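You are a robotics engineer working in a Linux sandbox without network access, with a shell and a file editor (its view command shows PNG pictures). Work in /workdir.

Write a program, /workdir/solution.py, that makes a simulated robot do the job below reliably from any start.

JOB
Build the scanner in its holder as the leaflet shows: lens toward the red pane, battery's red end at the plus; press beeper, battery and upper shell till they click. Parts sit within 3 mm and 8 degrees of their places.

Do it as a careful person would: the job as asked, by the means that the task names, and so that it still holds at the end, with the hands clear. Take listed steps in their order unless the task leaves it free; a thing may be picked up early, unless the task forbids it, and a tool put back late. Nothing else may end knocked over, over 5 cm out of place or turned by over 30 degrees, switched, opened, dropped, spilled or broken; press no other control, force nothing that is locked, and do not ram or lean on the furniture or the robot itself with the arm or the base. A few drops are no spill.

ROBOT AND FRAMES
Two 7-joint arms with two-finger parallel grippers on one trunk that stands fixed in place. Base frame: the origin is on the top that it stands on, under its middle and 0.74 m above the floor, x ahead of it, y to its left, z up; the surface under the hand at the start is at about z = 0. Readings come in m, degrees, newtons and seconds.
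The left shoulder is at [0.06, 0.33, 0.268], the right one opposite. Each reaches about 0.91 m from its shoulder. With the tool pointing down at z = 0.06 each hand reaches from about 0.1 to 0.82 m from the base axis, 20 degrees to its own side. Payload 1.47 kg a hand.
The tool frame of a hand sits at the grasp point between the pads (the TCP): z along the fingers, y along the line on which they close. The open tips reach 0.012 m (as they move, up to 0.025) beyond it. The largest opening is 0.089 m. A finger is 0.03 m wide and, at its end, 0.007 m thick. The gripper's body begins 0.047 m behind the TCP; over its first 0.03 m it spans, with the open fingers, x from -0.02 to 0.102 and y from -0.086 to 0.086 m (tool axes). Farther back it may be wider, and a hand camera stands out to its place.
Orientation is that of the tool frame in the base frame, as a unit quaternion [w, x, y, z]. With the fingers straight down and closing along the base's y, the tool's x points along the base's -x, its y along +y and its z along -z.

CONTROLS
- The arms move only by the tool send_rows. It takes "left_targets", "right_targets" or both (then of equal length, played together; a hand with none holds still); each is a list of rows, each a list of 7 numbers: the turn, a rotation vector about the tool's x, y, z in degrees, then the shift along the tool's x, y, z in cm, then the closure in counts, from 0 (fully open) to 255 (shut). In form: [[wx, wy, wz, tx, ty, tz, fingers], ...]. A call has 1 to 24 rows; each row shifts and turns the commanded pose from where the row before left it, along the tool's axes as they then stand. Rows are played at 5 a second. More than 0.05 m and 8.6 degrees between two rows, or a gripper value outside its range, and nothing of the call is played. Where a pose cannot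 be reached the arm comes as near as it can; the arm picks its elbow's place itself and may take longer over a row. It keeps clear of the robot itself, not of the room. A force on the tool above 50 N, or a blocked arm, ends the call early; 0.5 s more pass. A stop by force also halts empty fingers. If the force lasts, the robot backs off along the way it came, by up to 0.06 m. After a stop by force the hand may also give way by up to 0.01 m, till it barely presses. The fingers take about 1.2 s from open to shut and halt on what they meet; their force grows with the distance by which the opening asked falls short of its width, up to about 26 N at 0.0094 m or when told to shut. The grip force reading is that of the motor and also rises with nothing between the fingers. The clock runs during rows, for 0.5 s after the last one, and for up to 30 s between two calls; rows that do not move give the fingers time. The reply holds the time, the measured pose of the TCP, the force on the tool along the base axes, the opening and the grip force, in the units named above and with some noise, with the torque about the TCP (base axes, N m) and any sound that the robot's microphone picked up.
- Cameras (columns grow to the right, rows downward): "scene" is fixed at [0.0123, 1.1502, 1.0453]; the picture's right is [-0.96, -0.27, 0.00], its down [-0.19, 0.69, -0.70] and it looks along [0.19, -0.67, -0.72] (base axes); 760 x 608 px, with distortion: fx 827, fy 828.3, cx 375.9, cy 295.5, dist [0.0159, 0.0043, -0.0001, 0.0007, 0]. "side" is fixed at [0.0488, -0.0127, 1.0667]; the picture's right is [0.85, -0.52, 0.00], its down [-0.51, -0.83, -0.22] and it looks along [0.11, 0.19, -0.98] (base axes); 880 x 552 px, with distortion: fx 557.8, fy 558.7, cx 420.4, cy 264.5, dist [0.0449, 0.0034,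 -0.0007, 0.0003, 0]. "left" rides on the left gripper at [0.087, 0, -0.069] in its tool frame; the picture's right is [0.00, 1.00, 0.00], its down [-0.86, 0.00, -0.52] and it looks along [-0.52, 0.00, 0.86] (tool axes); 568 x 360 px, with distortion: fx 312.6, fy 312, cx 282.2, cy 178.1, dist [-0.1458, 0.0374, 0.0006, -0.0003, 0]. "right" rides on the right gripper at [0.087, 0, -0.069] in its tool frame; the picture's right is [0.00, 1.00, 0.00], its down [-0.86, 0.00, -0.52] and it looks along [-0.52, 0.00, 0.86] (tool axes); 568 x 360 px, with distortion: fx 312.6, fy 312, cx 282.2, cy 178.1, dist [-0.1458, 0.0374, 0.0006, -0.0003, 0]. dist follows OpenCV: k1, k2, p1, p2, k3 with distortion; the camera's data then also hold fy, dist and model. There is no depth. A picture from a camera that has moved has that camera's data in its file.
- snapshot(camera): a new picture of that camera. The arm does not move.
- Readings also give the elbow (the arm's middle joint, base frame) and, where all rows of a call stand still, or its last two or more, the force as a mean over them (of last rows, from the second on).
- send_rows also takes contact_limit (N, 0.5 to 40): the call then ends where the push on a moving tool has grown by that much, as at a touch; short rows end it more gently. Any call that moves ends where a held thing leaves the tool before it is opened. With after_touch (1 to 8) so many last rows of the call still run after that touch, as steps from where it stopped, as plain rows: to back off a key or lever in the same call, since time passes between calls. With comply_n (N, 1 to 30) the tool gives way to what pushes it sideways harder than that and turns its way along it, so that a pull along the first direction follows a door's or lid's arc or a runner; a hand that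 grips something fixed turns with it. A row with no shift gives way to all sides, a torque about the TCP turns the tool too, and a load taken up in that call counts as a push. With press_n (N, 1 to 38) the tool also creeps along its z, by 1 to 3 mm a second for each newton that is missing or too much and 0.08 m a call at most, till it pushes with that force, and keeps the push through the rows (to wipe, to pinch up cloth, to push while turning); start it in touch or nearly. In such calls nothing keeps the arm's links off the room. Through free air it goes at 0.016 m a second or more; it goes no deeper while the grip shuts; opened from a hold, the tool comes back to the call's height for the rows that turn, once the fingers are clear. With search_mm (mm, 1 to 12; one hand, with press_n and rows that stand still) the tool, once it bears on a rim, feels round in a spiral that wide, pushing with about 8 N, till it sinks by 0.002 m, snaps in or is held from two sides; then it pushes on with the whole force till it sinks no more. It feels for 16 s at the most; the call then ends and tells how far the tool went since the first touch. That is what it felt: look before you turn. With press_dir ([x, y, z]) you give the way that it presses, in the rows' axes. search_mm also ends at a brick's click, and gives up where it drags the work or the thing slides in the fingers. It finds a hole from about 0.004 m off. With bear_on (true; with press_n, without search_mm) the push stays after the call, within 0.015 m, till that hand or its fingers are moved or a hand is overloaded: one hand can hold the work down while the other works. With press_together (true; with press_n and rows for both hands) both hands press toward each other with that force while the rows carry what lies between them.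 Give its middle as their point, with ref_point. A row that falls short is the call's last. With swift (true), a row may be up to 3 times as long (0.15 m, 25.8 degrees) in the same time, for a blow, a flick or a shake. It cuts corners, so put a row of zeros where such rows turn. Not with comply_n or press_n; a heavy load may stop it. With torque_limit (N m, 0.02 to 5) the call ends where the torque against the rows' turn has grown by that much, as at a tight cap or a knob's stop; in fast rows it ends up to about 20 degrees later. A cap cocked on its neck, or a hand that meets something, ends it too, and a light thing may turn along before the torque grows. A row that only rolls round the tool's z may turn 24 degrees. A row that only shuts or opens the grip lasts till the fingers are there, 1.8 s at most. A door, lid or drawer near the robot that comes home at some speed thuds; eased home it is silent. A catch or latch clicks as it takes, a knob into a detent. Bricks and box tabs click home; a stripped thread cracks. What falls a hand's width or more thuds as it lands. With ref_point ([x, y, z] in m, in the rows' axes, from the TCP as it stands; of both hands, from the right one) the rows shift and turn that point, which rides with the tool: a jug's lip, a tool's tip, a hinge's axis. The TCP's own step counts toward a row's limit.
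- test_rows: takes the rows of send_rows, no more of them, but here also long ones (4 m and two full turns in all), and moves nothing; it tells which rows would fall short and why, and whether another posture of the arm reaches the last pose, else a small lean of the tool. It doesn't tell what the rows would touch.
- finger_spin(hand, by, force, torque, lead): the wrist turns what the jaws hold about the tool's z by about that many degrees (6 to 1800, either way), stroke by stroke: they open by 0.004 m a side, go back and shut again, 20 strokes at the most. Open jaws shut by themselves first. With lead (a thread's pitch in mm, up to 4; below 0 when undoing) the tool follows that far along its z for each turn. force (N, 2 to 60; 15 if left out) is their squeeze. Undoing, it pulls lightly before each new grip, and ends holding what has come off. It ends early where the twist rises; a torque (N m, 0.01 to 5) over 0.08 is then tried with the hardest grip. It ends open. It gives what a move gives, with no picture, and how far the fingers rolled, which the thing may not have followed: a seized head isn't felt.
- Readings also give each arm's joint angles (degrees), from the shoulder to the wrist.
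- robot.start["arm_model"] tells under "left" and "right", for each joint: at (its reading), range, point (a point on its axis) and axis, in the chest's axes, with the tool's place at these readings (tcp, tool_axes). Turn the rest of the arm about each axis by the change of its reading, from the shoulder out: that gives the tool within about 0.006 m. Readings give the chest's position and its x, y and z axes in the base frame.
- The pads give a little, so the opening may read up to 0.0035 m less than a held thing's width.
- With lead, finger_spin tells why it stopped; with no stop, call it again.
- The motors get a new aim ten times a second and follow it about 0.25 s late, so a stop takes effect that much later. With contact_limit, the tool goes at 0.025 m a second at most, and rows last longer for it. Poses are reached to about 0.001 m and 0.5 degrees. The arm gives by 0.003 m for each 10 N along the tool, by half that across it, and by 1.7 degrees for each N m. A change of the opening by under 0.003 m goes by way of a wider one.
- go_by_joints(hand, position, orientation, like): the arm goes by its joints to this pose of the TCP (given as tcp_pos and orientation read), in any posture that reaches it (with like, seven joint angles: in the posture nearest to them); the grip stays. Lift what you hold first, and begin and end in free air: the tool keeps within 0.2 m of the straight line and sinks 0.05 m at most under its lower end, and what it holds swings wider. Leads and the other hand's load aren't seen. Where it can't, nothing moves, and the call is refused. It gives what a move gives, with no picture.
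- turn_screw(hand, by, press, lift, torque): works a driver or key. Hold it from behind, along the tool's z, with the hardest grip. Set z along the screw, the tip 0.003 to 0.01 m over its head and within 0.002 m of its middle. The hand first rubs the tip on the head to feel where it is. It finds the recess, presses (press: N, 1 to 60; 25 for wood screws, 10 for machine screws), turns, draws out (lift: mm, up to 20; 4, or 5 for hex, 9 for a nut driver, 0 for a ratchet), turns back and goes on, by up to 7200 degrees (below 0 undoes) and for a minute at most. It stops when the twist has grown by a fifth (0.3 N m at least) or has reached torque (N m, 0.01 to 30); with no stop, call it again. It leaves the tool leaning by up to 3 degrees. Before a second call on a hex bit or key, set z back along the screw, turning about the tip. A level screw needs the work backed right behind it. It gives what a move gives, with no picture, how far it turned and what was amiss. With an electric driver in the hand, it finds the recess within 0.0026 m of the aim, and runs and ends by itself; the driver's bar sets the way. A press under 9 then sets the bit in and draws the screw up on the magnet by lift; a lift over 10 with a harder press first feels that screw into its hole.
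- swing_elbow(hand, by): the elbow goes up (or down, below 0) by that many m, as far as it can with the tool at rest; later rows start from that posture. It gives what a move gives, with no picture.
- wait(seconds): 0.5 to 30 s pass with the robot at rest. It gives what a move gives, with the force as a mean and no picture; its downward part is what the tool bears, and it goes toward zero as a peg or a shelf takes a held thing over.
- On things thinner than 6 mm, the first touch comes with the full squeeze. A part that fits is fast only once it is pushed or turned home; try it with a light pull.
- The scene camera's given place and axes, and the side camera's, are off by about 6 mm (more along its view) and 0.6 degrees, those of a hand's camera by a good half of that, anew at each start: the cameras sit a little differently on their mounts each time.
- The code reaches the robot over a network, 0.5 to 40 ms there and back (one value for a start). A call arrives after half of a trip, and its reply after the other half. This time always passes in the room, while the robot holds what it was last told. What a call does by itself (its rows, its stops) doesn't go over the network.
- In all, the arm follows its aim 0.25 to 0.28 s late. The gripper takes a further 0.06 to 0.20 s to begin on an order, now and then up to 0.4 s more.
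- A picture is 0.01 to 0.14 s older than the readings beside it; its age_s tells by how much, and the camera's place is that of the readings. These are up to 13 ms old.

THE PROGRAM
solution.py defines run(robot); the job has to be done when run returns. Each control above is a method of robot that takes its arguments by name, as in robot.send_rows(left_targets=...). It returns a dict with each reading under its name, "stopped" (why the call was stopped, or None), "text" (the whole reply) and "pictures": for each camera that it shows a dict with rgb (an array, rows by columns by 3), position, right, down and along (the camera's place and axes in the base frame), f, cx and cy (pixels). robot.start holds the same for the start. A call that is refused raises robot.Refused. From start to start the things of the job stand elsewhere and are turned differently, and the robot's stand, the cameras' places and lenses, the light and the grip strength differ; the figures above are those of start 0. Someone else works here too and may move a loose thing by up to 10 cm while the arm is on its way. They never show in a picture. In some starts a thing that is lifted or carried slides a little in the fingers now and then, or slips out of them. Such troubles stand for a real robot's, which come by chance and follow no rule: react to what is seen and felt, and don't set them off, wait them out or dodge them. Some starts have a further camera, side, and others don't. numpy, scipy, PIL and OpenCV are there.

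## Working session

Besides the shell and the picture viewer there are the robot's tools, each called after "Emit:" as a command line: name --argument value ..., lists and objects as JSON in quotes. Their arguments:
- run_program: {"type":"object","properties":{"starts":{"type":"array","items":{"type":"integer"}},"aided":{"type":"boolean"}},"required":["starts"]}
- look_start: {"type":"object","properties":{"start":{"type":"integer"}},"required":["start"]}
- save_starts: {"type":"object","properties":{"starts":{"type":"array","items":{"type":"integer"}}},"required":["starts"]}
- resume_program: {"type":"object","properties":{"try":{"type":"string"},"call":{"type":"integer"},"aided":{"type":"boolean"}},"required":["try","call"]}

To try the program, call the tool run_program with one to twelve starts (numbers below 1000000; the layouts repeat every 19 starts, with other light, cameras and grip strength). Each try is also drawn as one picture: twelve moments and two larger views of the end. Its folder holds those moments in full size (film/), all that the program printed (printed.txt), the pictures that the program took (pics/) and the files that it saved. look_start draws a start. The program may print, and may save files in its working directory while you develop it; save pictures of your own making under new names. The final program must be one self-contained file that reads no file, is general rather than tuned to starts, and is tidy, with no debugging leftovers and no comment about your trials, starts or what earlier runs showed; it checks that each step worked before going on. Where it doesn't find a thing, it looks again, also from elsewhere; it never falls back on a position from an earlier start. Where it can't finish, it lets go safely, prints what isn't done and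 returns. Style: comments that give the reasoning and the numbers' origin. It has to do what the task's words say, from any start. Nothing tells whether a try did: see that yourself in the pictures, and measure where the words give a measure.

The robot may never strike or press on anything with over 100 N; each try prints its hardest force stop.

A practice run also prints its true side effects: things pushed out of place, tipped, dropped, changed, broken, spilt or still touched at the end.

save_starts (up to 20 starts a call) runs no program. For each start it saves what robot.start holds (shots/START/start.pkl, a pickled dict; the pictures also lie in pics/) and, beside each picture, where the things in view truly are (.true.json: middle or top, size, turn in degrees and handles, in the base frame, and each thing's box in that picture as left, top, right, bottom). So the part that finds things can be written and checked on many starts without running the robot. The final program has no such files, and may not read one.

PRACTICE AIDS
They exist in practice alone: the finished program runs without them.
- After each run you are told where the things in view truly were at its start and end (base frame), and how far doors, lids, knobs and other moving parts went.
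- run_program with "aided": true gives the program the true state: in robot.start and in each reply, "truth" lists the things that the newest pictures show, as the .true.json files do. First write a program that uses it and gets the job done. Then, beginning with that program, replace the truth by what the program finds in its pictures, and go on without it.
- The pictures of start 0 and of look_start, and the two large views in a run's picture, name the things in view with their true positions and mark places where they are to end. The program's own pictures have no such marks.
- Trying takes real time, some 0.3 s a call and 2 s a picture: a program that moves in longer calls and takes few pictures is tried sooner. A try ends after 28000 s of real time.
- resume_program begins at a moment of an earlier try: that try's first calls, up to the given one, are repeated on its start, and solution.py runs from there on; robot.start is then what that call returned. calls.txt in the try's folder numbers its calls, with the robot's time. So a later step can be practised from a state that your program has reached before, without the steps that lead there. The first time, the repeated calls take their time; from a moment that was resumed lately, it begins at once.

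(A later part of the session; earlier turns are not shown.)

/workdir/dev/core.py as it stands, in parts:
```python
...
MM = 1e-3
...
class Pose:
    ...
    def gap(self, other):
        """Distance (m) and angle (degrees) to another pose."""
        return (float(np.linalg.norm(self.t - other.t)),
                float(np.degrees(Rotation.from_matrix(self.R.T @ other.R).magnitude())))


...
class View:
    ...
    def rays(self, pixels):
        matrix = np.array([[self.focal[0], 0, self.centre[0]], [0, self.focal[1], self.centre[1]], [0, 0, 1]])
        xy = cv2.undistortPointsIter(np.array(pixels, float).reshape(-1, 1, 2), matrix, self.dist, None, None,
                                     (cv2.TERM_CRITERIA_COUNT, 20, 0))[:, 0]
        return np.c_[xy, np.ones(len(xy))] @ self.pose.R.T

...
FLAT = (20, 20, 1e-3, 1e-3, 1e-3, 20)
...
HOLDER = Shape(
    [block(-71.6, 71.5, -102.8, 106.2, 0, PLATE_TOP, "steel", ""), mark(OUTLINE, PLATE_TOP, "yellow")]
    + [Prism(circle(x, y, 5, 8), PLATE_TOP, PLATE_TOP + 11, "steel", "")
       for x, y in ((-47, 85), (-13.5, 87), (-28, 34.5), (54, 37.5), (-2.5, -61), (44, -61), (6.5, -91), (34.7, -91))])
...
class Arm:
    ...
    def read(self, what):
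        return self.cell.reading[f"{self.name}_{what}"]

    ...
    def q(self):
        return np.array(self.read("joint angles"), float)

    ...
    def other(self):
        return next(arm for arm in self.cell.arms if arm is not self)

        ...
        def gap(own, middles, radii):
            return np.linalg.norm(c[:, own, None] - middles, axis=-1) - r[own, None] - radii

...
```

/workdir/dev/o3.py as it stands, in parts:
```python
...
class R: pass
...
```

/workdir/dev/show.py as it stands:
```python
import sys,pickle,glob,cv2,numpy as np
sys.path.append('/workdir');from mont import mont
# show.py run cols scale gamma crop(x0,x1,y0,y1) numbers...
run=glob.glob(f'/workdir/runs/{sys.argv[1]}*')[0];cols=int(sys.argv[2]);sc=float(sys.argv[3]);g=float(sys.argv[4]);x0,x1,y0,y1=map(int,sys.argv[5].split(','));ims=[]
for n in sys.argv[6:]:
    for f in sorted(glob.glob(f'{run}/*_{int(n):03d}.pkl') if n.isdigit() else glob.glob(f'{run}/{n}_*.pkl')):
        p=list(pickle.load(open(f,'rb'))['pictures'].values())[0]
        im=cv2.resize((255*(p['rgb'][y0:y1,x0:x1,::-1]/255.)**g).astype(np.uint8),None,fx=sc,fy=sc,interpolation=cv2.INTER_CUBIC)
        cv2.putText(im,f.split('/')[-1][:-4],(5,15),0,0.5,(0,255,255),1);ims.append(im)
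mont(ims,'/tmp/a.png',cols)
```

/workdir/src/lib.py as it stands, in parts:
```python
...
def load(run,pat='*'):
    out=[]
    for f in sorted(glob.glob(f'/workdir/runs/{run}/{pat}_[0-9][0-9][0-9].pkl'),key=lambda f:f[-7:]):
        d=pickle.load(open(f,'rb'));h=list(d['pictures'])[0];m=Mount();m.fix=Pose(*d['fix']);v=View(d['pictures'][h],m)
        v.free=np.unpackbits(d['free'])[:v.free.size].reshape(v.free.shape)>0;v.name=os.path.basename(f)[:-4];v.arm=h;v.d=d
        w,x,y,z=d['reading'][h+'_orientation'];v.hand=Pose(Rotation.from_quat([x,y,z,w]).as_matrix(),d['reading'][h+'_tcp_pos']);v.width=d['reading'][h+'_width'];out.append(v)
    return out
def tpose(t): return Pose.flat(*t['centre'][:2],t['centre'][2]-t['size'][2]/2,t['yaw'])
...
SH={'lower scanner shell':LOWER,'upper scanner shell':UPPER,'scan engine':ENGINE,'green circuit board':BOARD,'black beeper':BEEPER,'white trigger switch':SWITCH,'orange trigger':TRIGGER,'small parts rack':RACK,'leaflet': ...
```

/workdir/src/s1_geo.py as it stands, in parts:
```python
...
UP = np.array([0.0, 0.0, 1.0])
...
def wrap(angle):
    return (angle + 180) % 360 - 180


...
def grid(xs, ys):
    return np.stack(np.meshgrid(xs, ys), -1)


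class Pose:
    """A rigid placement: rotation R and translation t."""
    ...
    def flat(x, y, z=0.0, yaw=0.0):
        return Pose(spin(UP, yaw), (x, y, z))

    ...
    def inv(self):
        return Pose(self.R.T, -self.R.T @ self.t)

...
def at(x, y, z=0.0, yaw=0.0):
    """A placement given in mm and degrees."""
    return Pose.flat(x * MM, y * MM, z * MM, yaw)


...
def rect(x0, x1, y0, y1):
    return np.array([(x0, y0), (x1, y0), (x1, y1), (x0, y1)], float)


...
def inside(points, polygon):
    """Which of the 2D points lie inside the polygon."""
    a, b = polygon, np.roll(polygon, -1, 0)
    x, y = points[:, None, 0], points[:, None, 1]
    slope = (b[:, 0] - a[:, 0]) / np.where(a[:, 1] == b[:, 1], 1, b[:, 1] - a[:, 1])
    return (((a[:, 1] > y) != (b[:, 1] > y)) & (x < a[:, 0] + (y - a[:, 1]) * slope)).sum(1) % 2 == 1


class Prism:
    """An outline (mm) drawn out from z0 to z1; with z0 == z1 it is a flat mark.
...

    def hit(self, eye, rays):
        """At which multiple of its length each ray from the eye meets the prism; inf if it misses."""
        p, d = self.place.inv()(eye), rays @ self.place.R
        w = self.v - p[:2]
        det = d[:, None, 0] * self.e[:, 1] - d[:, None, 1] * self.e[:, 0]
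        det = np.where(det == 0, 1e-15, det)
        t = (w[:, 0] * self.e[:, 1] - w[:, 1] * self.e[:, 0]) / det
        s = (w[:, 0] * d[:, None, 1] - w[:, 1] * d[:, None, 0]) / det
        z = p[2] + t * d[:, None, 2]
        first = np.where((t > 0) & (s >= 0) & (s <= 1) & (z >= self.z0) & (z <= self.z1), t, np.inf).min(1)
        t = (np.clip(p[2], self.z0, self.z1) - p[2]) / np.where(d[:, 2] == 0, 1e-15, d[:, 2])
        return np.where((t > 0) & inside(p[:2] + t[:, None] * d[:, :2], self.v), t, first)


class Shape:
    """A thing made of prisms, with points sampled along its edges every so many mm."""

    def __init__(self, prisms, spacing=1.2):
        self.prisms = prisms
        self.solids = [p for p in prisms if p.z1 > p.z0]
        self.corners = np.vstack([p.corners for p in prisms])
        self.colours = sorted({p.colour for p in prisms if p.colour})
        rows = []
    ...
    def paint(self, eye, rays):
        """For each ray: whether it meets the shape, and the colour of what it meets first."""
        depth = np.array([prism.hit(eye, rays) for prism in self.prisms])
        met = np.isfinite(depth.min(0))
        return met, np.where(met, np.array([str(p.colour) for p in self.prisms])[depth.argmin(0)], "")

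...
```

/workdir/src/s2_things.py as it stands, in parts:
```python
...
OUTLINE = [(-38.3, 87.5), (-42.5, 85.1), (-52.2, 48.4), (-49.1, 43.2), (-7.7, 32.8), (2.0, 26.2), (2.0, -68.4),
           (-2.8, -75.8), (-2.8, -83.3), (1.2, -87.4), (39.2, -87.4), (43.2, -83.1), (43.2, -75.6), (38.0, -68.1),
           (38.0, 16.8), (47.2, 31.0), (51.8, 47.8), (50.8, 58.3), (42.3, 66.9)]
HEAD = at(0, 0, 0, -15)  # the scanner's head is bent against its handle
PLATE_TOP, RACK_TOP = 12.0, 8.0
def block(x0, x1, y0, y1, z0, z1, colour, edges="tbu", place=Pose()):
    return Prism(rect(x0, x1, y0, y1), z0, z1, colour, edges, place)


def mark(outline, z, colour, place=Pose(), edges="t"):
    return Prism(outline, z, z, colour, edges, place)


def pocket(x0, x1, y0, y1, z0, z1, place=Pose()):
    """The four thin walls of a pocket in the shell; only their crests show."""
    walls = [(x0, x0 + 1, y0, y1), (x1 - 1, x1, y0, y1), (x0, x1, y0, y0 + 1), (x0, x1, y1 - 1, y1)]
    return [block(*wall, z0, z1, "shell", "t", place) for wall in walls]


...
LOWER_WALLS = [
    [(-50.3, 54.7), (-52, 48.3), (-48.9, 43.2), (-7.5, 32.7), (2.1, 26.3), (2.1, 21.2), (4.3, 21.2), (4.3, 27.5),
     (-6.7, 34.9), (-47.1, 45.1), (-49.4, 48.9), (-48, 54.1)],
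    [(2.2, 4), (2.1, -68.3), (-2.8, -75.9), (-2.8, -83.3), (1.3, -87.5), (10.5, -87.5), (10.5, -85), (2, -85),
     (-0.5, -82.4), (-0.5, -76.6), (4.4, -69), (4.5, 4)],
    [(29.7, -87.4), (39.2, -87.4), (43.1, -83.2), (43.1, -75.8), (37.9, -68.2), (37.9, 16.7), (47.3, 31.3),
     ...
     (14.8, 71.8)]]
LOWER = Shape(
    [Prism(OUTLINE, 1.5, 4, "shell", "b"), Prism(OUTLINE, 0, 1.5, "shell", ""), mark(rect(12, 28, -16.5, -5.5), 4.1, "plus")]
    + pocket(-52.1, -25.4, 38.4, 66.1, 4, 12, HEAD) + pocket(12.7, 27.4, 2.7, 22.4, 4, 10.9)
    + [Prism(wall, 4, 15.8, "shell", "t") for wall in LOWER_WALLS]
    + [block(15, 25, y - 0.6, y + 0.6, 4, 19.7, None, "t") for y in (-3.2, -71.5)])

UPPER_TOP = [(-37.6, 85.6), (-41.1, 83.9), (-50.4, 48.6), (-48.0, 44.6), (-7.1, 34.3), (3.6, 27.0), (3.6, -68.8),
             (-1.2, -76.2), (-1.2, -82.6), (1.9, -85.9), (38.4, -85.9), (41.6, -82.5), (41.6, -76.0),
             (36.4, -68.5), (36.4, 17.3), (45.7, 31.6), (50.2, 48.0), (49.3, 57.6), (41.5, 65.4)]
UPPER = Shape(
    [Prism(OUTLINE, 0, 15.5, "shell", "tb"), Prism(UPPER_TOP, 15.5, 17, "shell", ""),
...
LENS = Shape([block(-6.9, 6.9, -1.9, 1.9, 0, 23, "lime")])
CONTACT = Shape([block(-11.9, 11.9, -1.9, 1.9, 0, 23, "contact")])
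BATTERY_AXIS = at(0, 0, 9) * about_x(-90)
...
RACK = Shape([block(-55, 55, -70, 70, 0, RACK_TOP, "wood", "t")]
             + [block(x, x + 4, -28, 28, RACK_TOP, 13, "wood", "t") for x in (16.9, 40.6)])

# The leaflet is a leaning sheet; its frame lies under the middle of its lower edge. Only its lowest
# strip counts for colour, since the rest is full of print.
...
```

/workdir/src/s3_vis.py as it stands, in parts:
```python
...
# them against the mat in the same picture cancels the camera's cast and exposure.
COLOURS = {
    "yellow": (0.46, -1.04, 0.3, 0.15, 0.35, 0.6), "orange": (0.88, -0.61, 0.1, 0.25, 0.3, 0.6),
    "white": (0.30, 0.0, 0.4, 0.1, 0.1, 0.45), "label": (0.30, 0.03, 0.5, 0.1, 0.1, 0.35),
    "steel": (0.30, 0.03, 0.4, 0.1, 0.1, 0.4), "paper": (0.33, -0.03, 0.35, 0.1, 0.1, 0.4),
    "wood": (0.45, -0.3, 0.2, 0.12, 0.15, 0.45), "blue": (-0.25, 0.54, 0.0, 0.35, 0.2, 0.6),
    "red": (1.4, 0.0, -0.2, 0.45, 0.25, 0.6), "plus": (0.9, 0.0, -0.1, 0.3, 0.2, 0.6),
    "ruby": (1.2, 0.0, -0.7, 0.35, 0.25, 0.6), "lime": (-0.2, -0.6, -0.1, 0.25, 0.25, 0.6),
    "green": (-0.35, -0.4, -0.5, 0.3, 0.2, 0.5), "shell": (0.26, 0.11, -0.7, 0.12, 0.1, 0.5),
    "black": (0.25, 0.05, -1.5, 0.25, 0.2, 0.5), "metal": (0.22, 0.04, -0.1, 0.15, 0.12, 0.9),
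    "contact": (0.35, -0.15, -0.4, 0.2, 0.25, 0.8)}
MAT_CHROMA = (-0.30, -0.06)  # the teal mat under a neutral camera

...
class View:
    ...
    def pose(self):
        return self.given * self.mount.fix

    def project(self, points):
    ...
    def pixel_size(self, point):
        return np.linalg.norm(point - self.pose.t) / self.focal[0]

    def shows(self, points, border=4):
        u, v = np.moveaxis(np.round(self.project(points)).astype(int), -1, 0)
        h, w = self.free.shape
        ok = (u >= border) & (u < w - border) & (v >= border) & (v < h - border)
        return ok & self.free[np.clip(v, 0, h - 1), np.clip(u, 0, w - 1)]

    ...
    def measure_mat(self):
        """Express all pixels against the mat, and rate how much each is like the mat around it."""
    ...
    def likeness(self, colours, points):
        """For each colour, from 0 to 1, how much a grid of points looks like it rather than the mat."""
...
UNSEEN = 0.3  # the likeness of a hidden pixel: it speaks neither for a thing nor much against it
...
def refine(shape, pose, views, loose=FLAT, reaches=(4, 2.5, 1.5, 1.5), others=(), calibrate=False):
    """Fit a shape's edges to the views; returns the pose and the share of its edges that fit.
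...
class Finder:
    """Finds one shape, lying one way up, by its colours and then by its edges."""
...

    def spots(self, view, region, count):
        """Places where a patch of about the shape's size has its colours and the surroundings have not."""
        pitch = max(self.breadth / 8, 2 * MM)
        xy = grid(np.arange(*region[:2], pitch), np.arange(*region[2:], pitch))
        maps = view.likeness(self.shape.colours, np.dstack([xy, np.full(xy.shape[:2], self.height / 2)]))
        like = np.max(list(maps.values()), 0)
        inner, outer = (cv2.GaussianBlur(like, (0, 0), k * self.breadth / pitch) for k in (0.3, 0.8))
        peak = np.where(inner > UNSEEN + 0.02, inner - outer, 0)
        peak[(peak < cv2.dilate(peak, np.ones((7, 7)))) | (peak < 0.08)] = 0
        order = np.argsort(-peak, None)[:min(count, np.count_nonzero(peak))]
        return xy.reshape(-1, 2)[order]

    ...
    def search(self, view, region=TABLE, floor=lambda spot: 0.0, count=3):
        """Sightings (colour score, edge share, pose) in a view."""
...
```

```bash
cd /workdir/src && python3 - <<'E'
s=open('s1_geo.py').read()
a=s.index('    def hit(self');b=s.index('class Shape')
s=s[:a]+'''    def hit(self, eye, rays):
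        """At which multiple of its length each ray from the eye meets the prism; inf if it misses."""
        p, d = self.place.inv()(eye), rays @ self.place.R
        d[d == 0] = 1e-15
        box = (np.array([[*self.v.min(0), self.z0], [*self.v.max(0), self.z1]])[:, None] - p) / d
        near = np.flatnonzero(box.min(0).max(1) <= box.max(0).min(1) + 1e-9)
        d, w = d[near], self.v - p[:2]
        det = d[:, None, 0] * self.e[:, 1] - d[:, None, 1] * self.e[:, 0] + 1e-18
        t = (w[:, 0] * self.e[:, 1] - w[:, 1] * self.e[:, 0]) / det
        s = (w[:, 0] * d[:, None, 1] - w[:, 1] * d[:, None, 0]) / det
        z = p[2] + t * d[:, None, 2]
        side = np.where((t > 0) & (s >= 0) & (s <= 1) & (z >= self.z0) & (z <= self.z1), t, np.inf).min(1)
        cap = (np.clip(p[2], self.z0, self.z1) - p[2]) / d[:, 2]
        depth = np.full(len(rays), np.inf)
        depth[near] = np.where((cap > 0) & inside(p[:2] + cap[:, None] * d[:, :2], self.v), cap, side)
        return depth


'''+s[b:]
open('s1_geo.py','w').write(s)
E
cat > t2.py <<'E'
from lib import *
from lib import SH
D={}
def add(v,name,shape,p):
    v.hues is None and v.measure_mat()
    uv=v.project(p(shape.corners));lo=np.clip(uv.min(0),0,(567,359)).astype(int);hi=np.clip(uv.max(0),0,(567,359)).astype(int)
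    px=grid(np.arange(lo[0],hi[0]+1),np.arange(lo[1],hi[1]+1))
    K=np.array([[v.focal[0],0,v.centre[0]],[0,v.focal[1],v.centre[1]],[0,0,1]])
    xy=cv2.undistortPoints(px.reshape(-1,1,2).astype(float),K,v.dist)[:,0];rays=np.c_[xy,np.ones(len(xy))]@v.pose.R.T
    met,col=shape.paint(p.inv()(v.pose.t),rays@p.R);col=col.reshape(px.shape[:2])
    for c in shape.colours:
        m=cv2.erode(np.uint8(col==c),np.ones((3,3)),borderValue=0)>0;q=px[m];q=q[v.free[q[:,1],q[:,0]]]
        if len(q)>3: q=q[np.random.choice(len(q),60)];D.setdefault((c,name[-7:]),[]).append(np.c_[v.hues[q[:,1],q[:,0]],v.matness[q[:,1],q[:,0]]])
for run in sorted(glob.glob('/workdir/runs/019*'))+['/workdir/runs/011_start6','/workdir/runs/011_start9','/workdir/runs/010_start4']:
    V=load(os.path.basename(run));T0=[v for v in V if 'survey' in v.name][-1].d['truth']
    for v in V:
        if 'holder' in v.name: continue
        for name,shape in SH.items():
            t=(T0 if 'survey' in v.name else v.d['truth']).get(name)
            if not t or t['foot_top_z'][0]>.009: continue
            p=tpose(t)*(at(0,-96.5) if name=='leaflet' else Pose())
            if not v.shows(p.t+UP*.01): continue
            if 'survey' not in v.name and (name=='leaflet' or np.linalg.norm(p.t-v.pose.t)>.25): continue
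            p,s=refine(shape,p,[v],FLAT,(5,3,1.5))
            if s>.6: add(v,name,shape,p)
        if 'survey' in v.name and run[-2:] in ('19','22','25','28'):
            for s,e,p in Finder(HOLDER).search(v,count=1):
                if e>.85: add(v,'holder',HOLDER,p)
pickle.dump(D,open('/tmp/col.pk','wb'))
for k,L in sorted(D.items()):
    X=np.vstack(L);q=np.percentile(X,[10,50,90],0);print(k,len(L),'a',q[:,0],'b',q[:,1],'v',q[:,2],'mat',X[:,3].mean().round(2))
E
time python3 t2.py
```

```text
Traceback (most recent call last):
  File "/workdir/src/t2.py", line 15, in <module>
    V=load(os.path.basename(run));T0=[v for v in V if 'survey' in v.name][-1].d['truth']
                                     ~~~~~~~~~~~~~~~~~~~~~~~~~~~~~~~~~~~~^^^^
IndexError: list index out of range

real	0m32.605s
user	0m32.953s
sys	0m0.713s
```

```bash
cd /workdir/src && sed -i "s/,'\/workdir\/runs\/010_start4'\]/]/" t2.py && time python3 t2.py
```

```text
('black', ' beeper') 49 a [-0.13  0.07  0.26] b [-0.09 -0.01  0.04] v [-1.73 -1.27 -0.53] mat 0.02
('black', ' engine') 43 a [-0.1   0.2   0.27] b [0.02 0.05 0.33] v [-1.26 -0.76 -0.17] mat 0.02
('blue', 'battery') 53 a [-0.44 -0.25  0.  ] b [0.39 0.52 0.57] v [-0.46 -0.01  0.28] mat 0.0
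('contact', 't plate') 52 a [0.29 0.35 0.46] b [-0.57 -0.23 -0.07] v [-0.65 -0.16  0.62] mat 0.0
('green', 't board') 38 a [-0.47 -0.09  0.15] b [-0.41 -0.23 -0.09] v [-0.88 -0.4   0.08] mat 0.04
('label', 'r shell') 20 a [0.23 0.26 0.27] b [0.03 0.03 0.04] v [0.19 0.41 0.61] mat 0.01
('lime', 'mp lens') 41 a [-0.2  -0.08  0.26] b [-0.62 -0.52 -0.3 ] v [-0.82 -0.44  0.28] mat 0.0
('metal', ' engine') 45 a [-0.04  0.22  0.26] b [0.   0.03 0.06] v [-0.78 -0.07  0.88] mat 0.15
('metal', 't board') 38 a [-0.15  0.22  0.28] b [-0.17  0.01  0.06] v [-0.9   0.05  0.9 ] mat 0.04
('orange', 'trigger') 52 a [0.65 0.78 0.89] b [-0.87 -0.59 -0.3 ] v [-0.92 -0.1   0.31] mat 0.0
('paper', 'leaflet') 26 a [0.23 0.26 0.27] b [-0.03 -0.02 -0.01] v [-0.07  0.49  0.61] mat 0.01
('plus', 'r shell') 39 a [0.49 0.72 1.07] b [-0.01  0.02  0.04] v [-0.59 -0.14  0.3 ] mat 0.0
('red', 'battery') 51 a [0.64 1.13 1.51] b [-0.17  0.01  0.19] v [-0.78 -0.38  0.07] mat 0.0
('ruby', 'er pane') 40 a [0.71 0.96 1.23] b [-0.4  -0.28 -0.13] v [-1.15 -0.78 -0.36] mat 0.0
('shell', 'r shell') 64 a [0.13 0.24 0.27] b [0.05 0.08 0.12] v [-1.23 -0.51 -0.19] mat 0.02
('steel', 'holder') 14 a [0.16 0.25 0.28] b [0.01 0.04 0.06] v [0.12 0.37 0.6 ] mat 0.07
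('white', ' switch') 35 a [0.14 0.24 0.28] b [-0.03  0.    0.02] v [-0.39  0.29  0.72] mat 0.05
('wood', 'ts rack') 57 a [0.23 0.37 0.41] b [-0.29 -0.25 -0.07] v [-0.5   0.06  0.29] mat 0.0
('yellow', 'holder') 14 a [0.34 0.44 0.47] b [-1.15 -0.96 -0.69] v [0.06 0.28 0.42] mat 0.0
real	0m35.179s
user	0m35.668s
sys	0m0.633s
```

```bash
cd /workdir/dev; ls ../runs/011_start6/*.pkl | xargs -n1 basename | sort -t_ -k2 | tr '\n' ' '; python3 show.py 011_start6 3 1 0.7 0,568,0,360 28 29 30 34 35 36 66 67 68
```

```text
survey_001.pkl survey_002.pkl survey_003.pkl survey_004.pkl survey_005.pkl survey_006.pkl holder_007.pkl holder_008.pkl holder_009.pkl holder_010.pkl holder_011.pkl holder_012.pkl holder_013.pkl holder_014.pkl holder_015.pkl lowershell_016.pkl lowershell_017.pkl lowershell_018.pkl lowershell_019.pkl lowershell_020.pkl lowershell_021.pkl scanengine_022.pkl scanengine_023.pkl scanengine_024.pkl scanengine_025.pkl scanengine_026.pkl scanengine_027.pkl redpane_028.pkl redpane_029.pkl redpane_030.pkl redpane_031.pkl redpane_032.pkl redpane_033.pkl lamplens_034.pkl lamplens_035.pkl lamplens_036.pkl lamplens_037.pkl lamplens_038.pkl lamplens_039.pkl board_040.pkl board_041.pkl board_042.pkl board_043.pkl board_044.pkl board_045.pkl beeper_046.pkl beeper_047.pkl beeper_048.pkl beeper_049.pkl beeper_050.pkl beeper_051.pkl beeper_052.pkl switch_053.pkl switch_054.pkl switch_055.pkl switch_056.pkl switch_057.pkl switch_058.pkl trigger_059.pkl trigger_060.pkl trigger_061.pkl trigger_062.pkl trigger_063.pkl trigger_064.pkl battery_065.pkl battery_066.pkl battery_067.pkl battery_068.pkl battery_069.pkl battery_070.pkl battery_071.pkl 
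```

View /tmp/a.png

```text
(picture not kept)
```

```bash
cd /workdir/src && python3 - <<'E'
s=open('s2_things.py').read()
s=s.replace('''LOWER = Shape(
    [Prism(OUTLINE, 1.5, 4, "shell", "b"), Prism(OUTLINE, 0, 1.5, "shell", ""), mark(rect(12, 28, -16.5, -5.5), 4.1, "plus")]
    + pocket(-52.1, -25.4, 38.4, 66.1, 4, 12, HEAD) + pocket(12.7, 27.4, 2.7, 22.4, 4, 10.9)
    + [Prism(wall, 4, 15.8, "shell", "t") for wall in LOWER_WALLS]
    + [block(15, 25, y - 0.6, y + 0.6, 4, 19.7, None, "t") for y in (-3.2, -71.5)])
''','''FLOOR, RIM = 4.8, 16.6
LOWER = Shape(
    [Prism(OUTLINE, 2.3, FLOOR, "shell", "b"), Prism(UPPER_TOP, 0, 2.3, "shell", ""),
     mark(rect(12, 28, -16.5, -5.5), FLOOR + 0.1, "plus")]
    + pocket(-52.1, -25.4, 38.4, 66.1, FLOOR, 12.8, HEAD) + pocket(12.7, 27.4, 2.7, 22.4, FLOOR, 11.7)
    + [Prism(wall, FLOOR, RIM, "shell", "t") for wall in LOWER_WALLS]
    # The battery's two contacts, then the five tongues that guide the upper shell.
    + [block(15, 25, y - 0.6, y + 0.6, FLOOR, 20.5, None, "t") for y in (-3.2, -71.5)]
    + [block(-40.5, -31.5, y - 1, y + 1, FLOOR, 22, "shell", "", HEAD) for y in (34, 70)]
    + [block(31.5, 33.5, 44.5, 54, FLOOR, 22, "shell", "", HEAD)]
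    + [block(x - 1, x + 1, -66, -57, FLOOR, 22, "shell", "") for x in (6.5, 33.5)])
''')
a=s.index('UPPER_TOP = [');b=s.index('UPPER = Shape(')
top=s[a:b];s=s[:a]+s[b:]
s=s.replace('HEAD = at(0, 0, 0, -15)',top.replace('UPPER_TOP = [','BEVELLED = [').replace('\n             (','\n            (')+'HEAD = at(0, 0, 0, -15)').replace('UPPER_TOP','BEVELLED')
s=s.replace('''CONTACT = Shape([block(-11.9, 11.9, -1.9, 1.9, 0, 23, "contact")])''','''CONTACT = Shape([block(-11.9, 11.9, -1.9, 1.9, 0, 23, "steel")]
                + [block(x, x + 5, -2, 2, 1, 23.1, "gold", "") for x in (-8, 3)])''')
s=s.replace('''             + [block(x, x + 4, -28, 28, RACK_TOP, 13, "wood", "t") for x in (16.9, 40.6)])''','''             + [block(x, x + 4, -28, 28, RACK_TOP, 13, "wood", "t") for x in (16.9, 40.6)]
             + [block(-24.6 + side * half - 3, -24.6 + side * half + 3, y - 4.5, y + 4.5, RACK_TOP, 16, "wood", "")
                for y, half in ((-45, 14.9), (0, 6.9), (45, 11.9)) for side in (1, -1)])''')
open('s2_things.py','w').write(s)
s=open('s3_vis.py').read()
a=s.index('COLOURS = {');b=s.index('MAT_CHROMA =')
s=s[:a]+'''COLOURS = {
    "yellow": (0.43, -0.95, 0.25, 0.12, 0.3, 0.5), "orange": (0.78, -0.6, -0.15, 0.17, 0.3, 0.6),
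    "white": (0.23, 0.0, 0.3, 0.09, 0.06, 0.5), "label": (0.26, 0.03, 0.45, 0.08, 0.06, 0.3),
    "steel": (0.25, 0.02, 0.35, 0.09, 0.07, 0.45), "paper": (0.26, -0.02, 0.4, 0.06, 0.05, 0.4),
    "wood": (0.37, -0.23, 0.0, 0.08, 0.09, 0.45), "blue": (-0.25, 0.5, -0.05, 0.25, 0.15, 0.5),
    "red": (1.1, 0.0, -0.35, 0.4, 0.2, 0.5), "plus": (0.8, 0.02, -0.15, 0.22, 0.12, 0.5),
    "ruby": (1.0, -0.2, -0.75, 0.25, 0.2, 0.5), "lime": (-0.05, -0.48, -0.3, 0.18, 0.17, 0.6),
    "green": (-0.15, -0.28, -0.4, 0.27, 0.12, 0.5), "shell": (0.23, 0.08, -0.7, 0.09, 0.06, 0.45),
    "black": (0.12, 0.02, -1.35, 0.18, 0.13, 0.5), "metal": (0.18, 0.03, 0.0, 0.13, 0.07, 0.8),
    "gold": (0.42, -0.62, 0.0, 0.12, 0.2, 0.7)}
'''+s[b:]
a=s.index('    def spots(self');
s=s[:a]+'''    def spots(self, view, region):
        """Places where a patch of the shape's size has its colours and the surroundings have not, best first."""
        pitch = max(self.breadth / 8, 2 * MM)
        xy = grid(np.arange(*region[:2], pitch), np.arange(*region[2:], pitch))
        maps = view.likeness(self.shape.colours, np.dstack([xy, np.full(xy.shape[:2], self.height / 2)]))
        like = np.max(list(maps.values()), 0)
        inner, outer = (cv2.GaussianBlur(like, (0, 0), k * self.breadth / pitch) for k in (0.3, 0.8))
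        peak = np.where(inner > UNSEEN + 0.02, inner - outer, 0)
        peak[(peak < cv2.dilate(peak, np.ones((7, 7)))) | (peak < 0.08)] = 0
        return xy.reshape(-1, 2)[np.argsort(-peak, None)[:min(np.count_nonzero(peak), 25)]]

    def match(self, view, spot, level, yaws, slack, pitch):
        """The best (score, spot, yaw) within slack of a spot. The score is the likeness of the shape's
        patches to their colours, less that of a halo round the shape."""
        half, play = int((0.55 * self.size + 0.6 * self.height) / pitch) + 4, int(slack / pitch) + 1
        steps = np.arange(-half - play, half + play + 1) * pitch
        points = np.dstack([spot + grid(steps, steps), np.full((len(steps),) * 2, level + self.height / 2)])
        maps = view.likeness(self.shape.colours, points)
        anything = np.max(list(maps.values()), 0)
        rays, best = points[play:-play, play:-play].reshape(-1, 3) - view.pose.t, (-np.inf, spot, 0.0)
        for yaw in yaws:
            pose = Pose.flat(*spot, level, yaw) * self.rest
            met, colour = self.shape.paint(pose.inv()(view.pose.t), rays @ pose.R)
            met, colour = met.reshape(2 * half + 1, -1), colour.reshape(2 * half + 1, -1)
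            halo = np.float32((cv2.dilate(np.uint8(met), np.ones((7, 7))) > 0) & ~met)
            score = -cv2.matchTemplate(anything, halo, cv2.TM_CCORR) / (halo.sum() + 1e-6)
            patches = {name: np.float32(colour == name) for name in maps}
            # Weighing by the root of the area lets small marks tell one end of a thing from the other.
            total = sum(np.sqrt(patch.sum()) for patch in patches.values())
            for name, patch in patches.items():
                score += cv2.matchTemplate(maps[name], patch, cv2.TM_CCORR) / (np.sqrt(patch.sum()) * total + 1e-6)
            _, top, _, cell = cv2.minMaxLoc(score)
            if top > best[0]:
                best = top, spot + (np.array(cell) - play) * pitch, yaw
        return best

    def examine(self, view, spot, level, others):
        """(colour score, edge share, pose) of the shape near a spot, standing on that level."""
        yaws = np.arange(*self.turns, 15.0)
        score, spot, yaw = self.match(view, spot, level, yaws, 0.35 * self.size + 0.004, 1.6 * self.pitch)
        for step in (6.0, 2.0) if score > 0.05 else ():
            yaws = yaw + np.array([-step, 0, step])
            score, spot, yaw = self.match(view, spot, level, yaws, 3 * self.pitch, self.pitch)
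        pose = Pose.flat(*spot, level, yaw) * self.rest
        if score < 0.1:
            return score, 0.0, pose
        reach = np.clip(1.5 * self.pitch / view.pixel_size(pose.t), 2.5, 10)
        pose, share = refine(self.shape, pose, [view], FLAT, (reach, max(reach / 2, 2), 1.5), others)
        return score, share, pose
'''
open('s3_vis.py','w').write(s)
E
cat > t3.py <<'E'
from lib import *
from lib import SH
NM={'lowershell':'lower scanner shell','scanengine':'scan engine','redpane':'red scanner pane','lamplens':'green lamp lens','board':'green circuit board','beeper':'black beeper','switch':'white trigger switch','trigger':'orange trigger','battery':'blue battery','contactplate':'charging contact plate','uppershell':'upper scanner shell'}
for run in ('011_start6','011_start9','018_start6','017_start6','010_start4'):
  for tag,name in NM.items():
    V=load(run,tag)[:2]
    if len(V)<2: continue
    T=V[0].d['truth'];tp=tpose(T[name]);lev=.008 if tp.t[2]>.005 else 0;out=[];t0=time.time()
    others=[(RACK,tpose(T['small parts rack']))] if lev else []
    for v in V:
        F=Finder(SH[name]);r=F.size/2+.02;S=[F.examine(v,s,lev,others) for s in F.spots(v,(tp.t[0]-r,tp.t[0]+r,tp.t[1]-r,tp.t[1]+r))[:3]]
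        if not S: out.append('none');continue
        s,e,p=max(S,key=lambda x:x[0]+x[1]);out.append(f"{s:.2f}/{e:.2f} {(p.t-tp.t)[:2]*1000} {wrap(p.yaw-tp.yaw):.1f}")
    wrong=[]
    for n2,sh in SH.items():
        if n2!=name and n2!='leaflet' and .4<Finder(sh).size/F.size<2.5:
            s,e,p=Finder(sh).examine(V[0],tp.t[:2],lev,others)
            if s+e>.7 and p.gap(tp)[0]<.02: wrong.append(f"{n2[-7:]} {s:.2f}/{e:.2f}")
    print(run,f'{tag:12}',' | '.join(out),'  WRONG',wrong)
E
time python3 t3.py
```

```text
011_start6 lowershell   0.41/0.81 [ 0.35 -0.72] 0.2 | 0.58/0.60 [ 1.49 -1.28] 0.5   WRONG []
011_start6 scanengine   0.46/0.84 [ 0.96 -0.49] -0.3 | 0.37/0.84 [ 0.57 -0.51] 0.4   WRONG [' beeper 0.48/0.28', ' switch 0.45/0.59']
011_start6 redpane      0.43/0.74 [-4.06  0.  ] -178.9 | 0.44/0.50 [-3.44  0.86] 177.8   WRONG []
011_start6 lamplens     0.34/0.94 [0.59 0.29] -179.6 | 0.38/0.88 [ 0.75 -0.26] -179.7   WRONG []
011_start6 board        0.53/0.80 [ 0.42 -0.24] 0.6 | 0.49/0.81 [0.22 0.26] 0.7   WRONG []
011_start6 beeper       0.63/0.90 [0.75 0.14] 112.4 | 0.70/0.87 [0.49 0.57] 107.7   WRONG []
011_start6 switch       0.75/0.79 [-0.09 -0.44] -0.0 | 0.80/0.84 [-0.3   0.07] -0.0   WRONG []
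011_start6 trigger      0.82/0.90 [ 0.67 -0.19] 1.0 | 0.85/0.88 [ 0.93 -0.09] 0.8   WRONG ['er pane 0.38/0.49', 't plate 0.11/0.68']
011_start6 battery      0.22/0.78 [0.63 0.2 ] 0.3 | 0.22/0.77 [ 0.6  -0.17] 0.1   WRONG []
011_start9 lowershell   0.33/0.20 [ -4.11 -48.54] 175.9 | 0.55/0.76 [ 0.88 -0.37] -0.9   WRONG []
011_start9 scanengine   0.31/0.76 [ 0.22 -0.28] 2.0 | 0.27/0.79 [ 0.44 -0.28] 1.7   WRONG [' beeper 0.44/0.44', ' switch 0.45/0.49']
018_start6 contactplate -0.02/0.00 [19.21 24.16] -102.0 | none   WRONG [' switch 0.27/0.57']
018_start6 uppershell   0.45/0.48 [-2.59  0.02] -0.4 | 0.78/0.70 [-0.34  0.1 ] 0.2   WRONG ['r shell 0.49/0.32']
017_start6 contactplate -0.02/0.00 [19.21 22.88] -102.0 | none   WRONG [' switch 0.28/0.66']
017_start6 uppershell   0.46/0.48 [-2.93 -0.07] -0.2 | 0.78/0.28 [-1.37 -0.48] -0.5   WRONG ['r shell 0.50/0.33']
010_start4 beeper       0.64/0.89 [-0.44 -0.04] 20.4 | 0.66/0.83 [ 0.05 -0.24] 36.5   WRONG []
real	0m17.475s
user	0m16.925s
sys	0m0.427s
```

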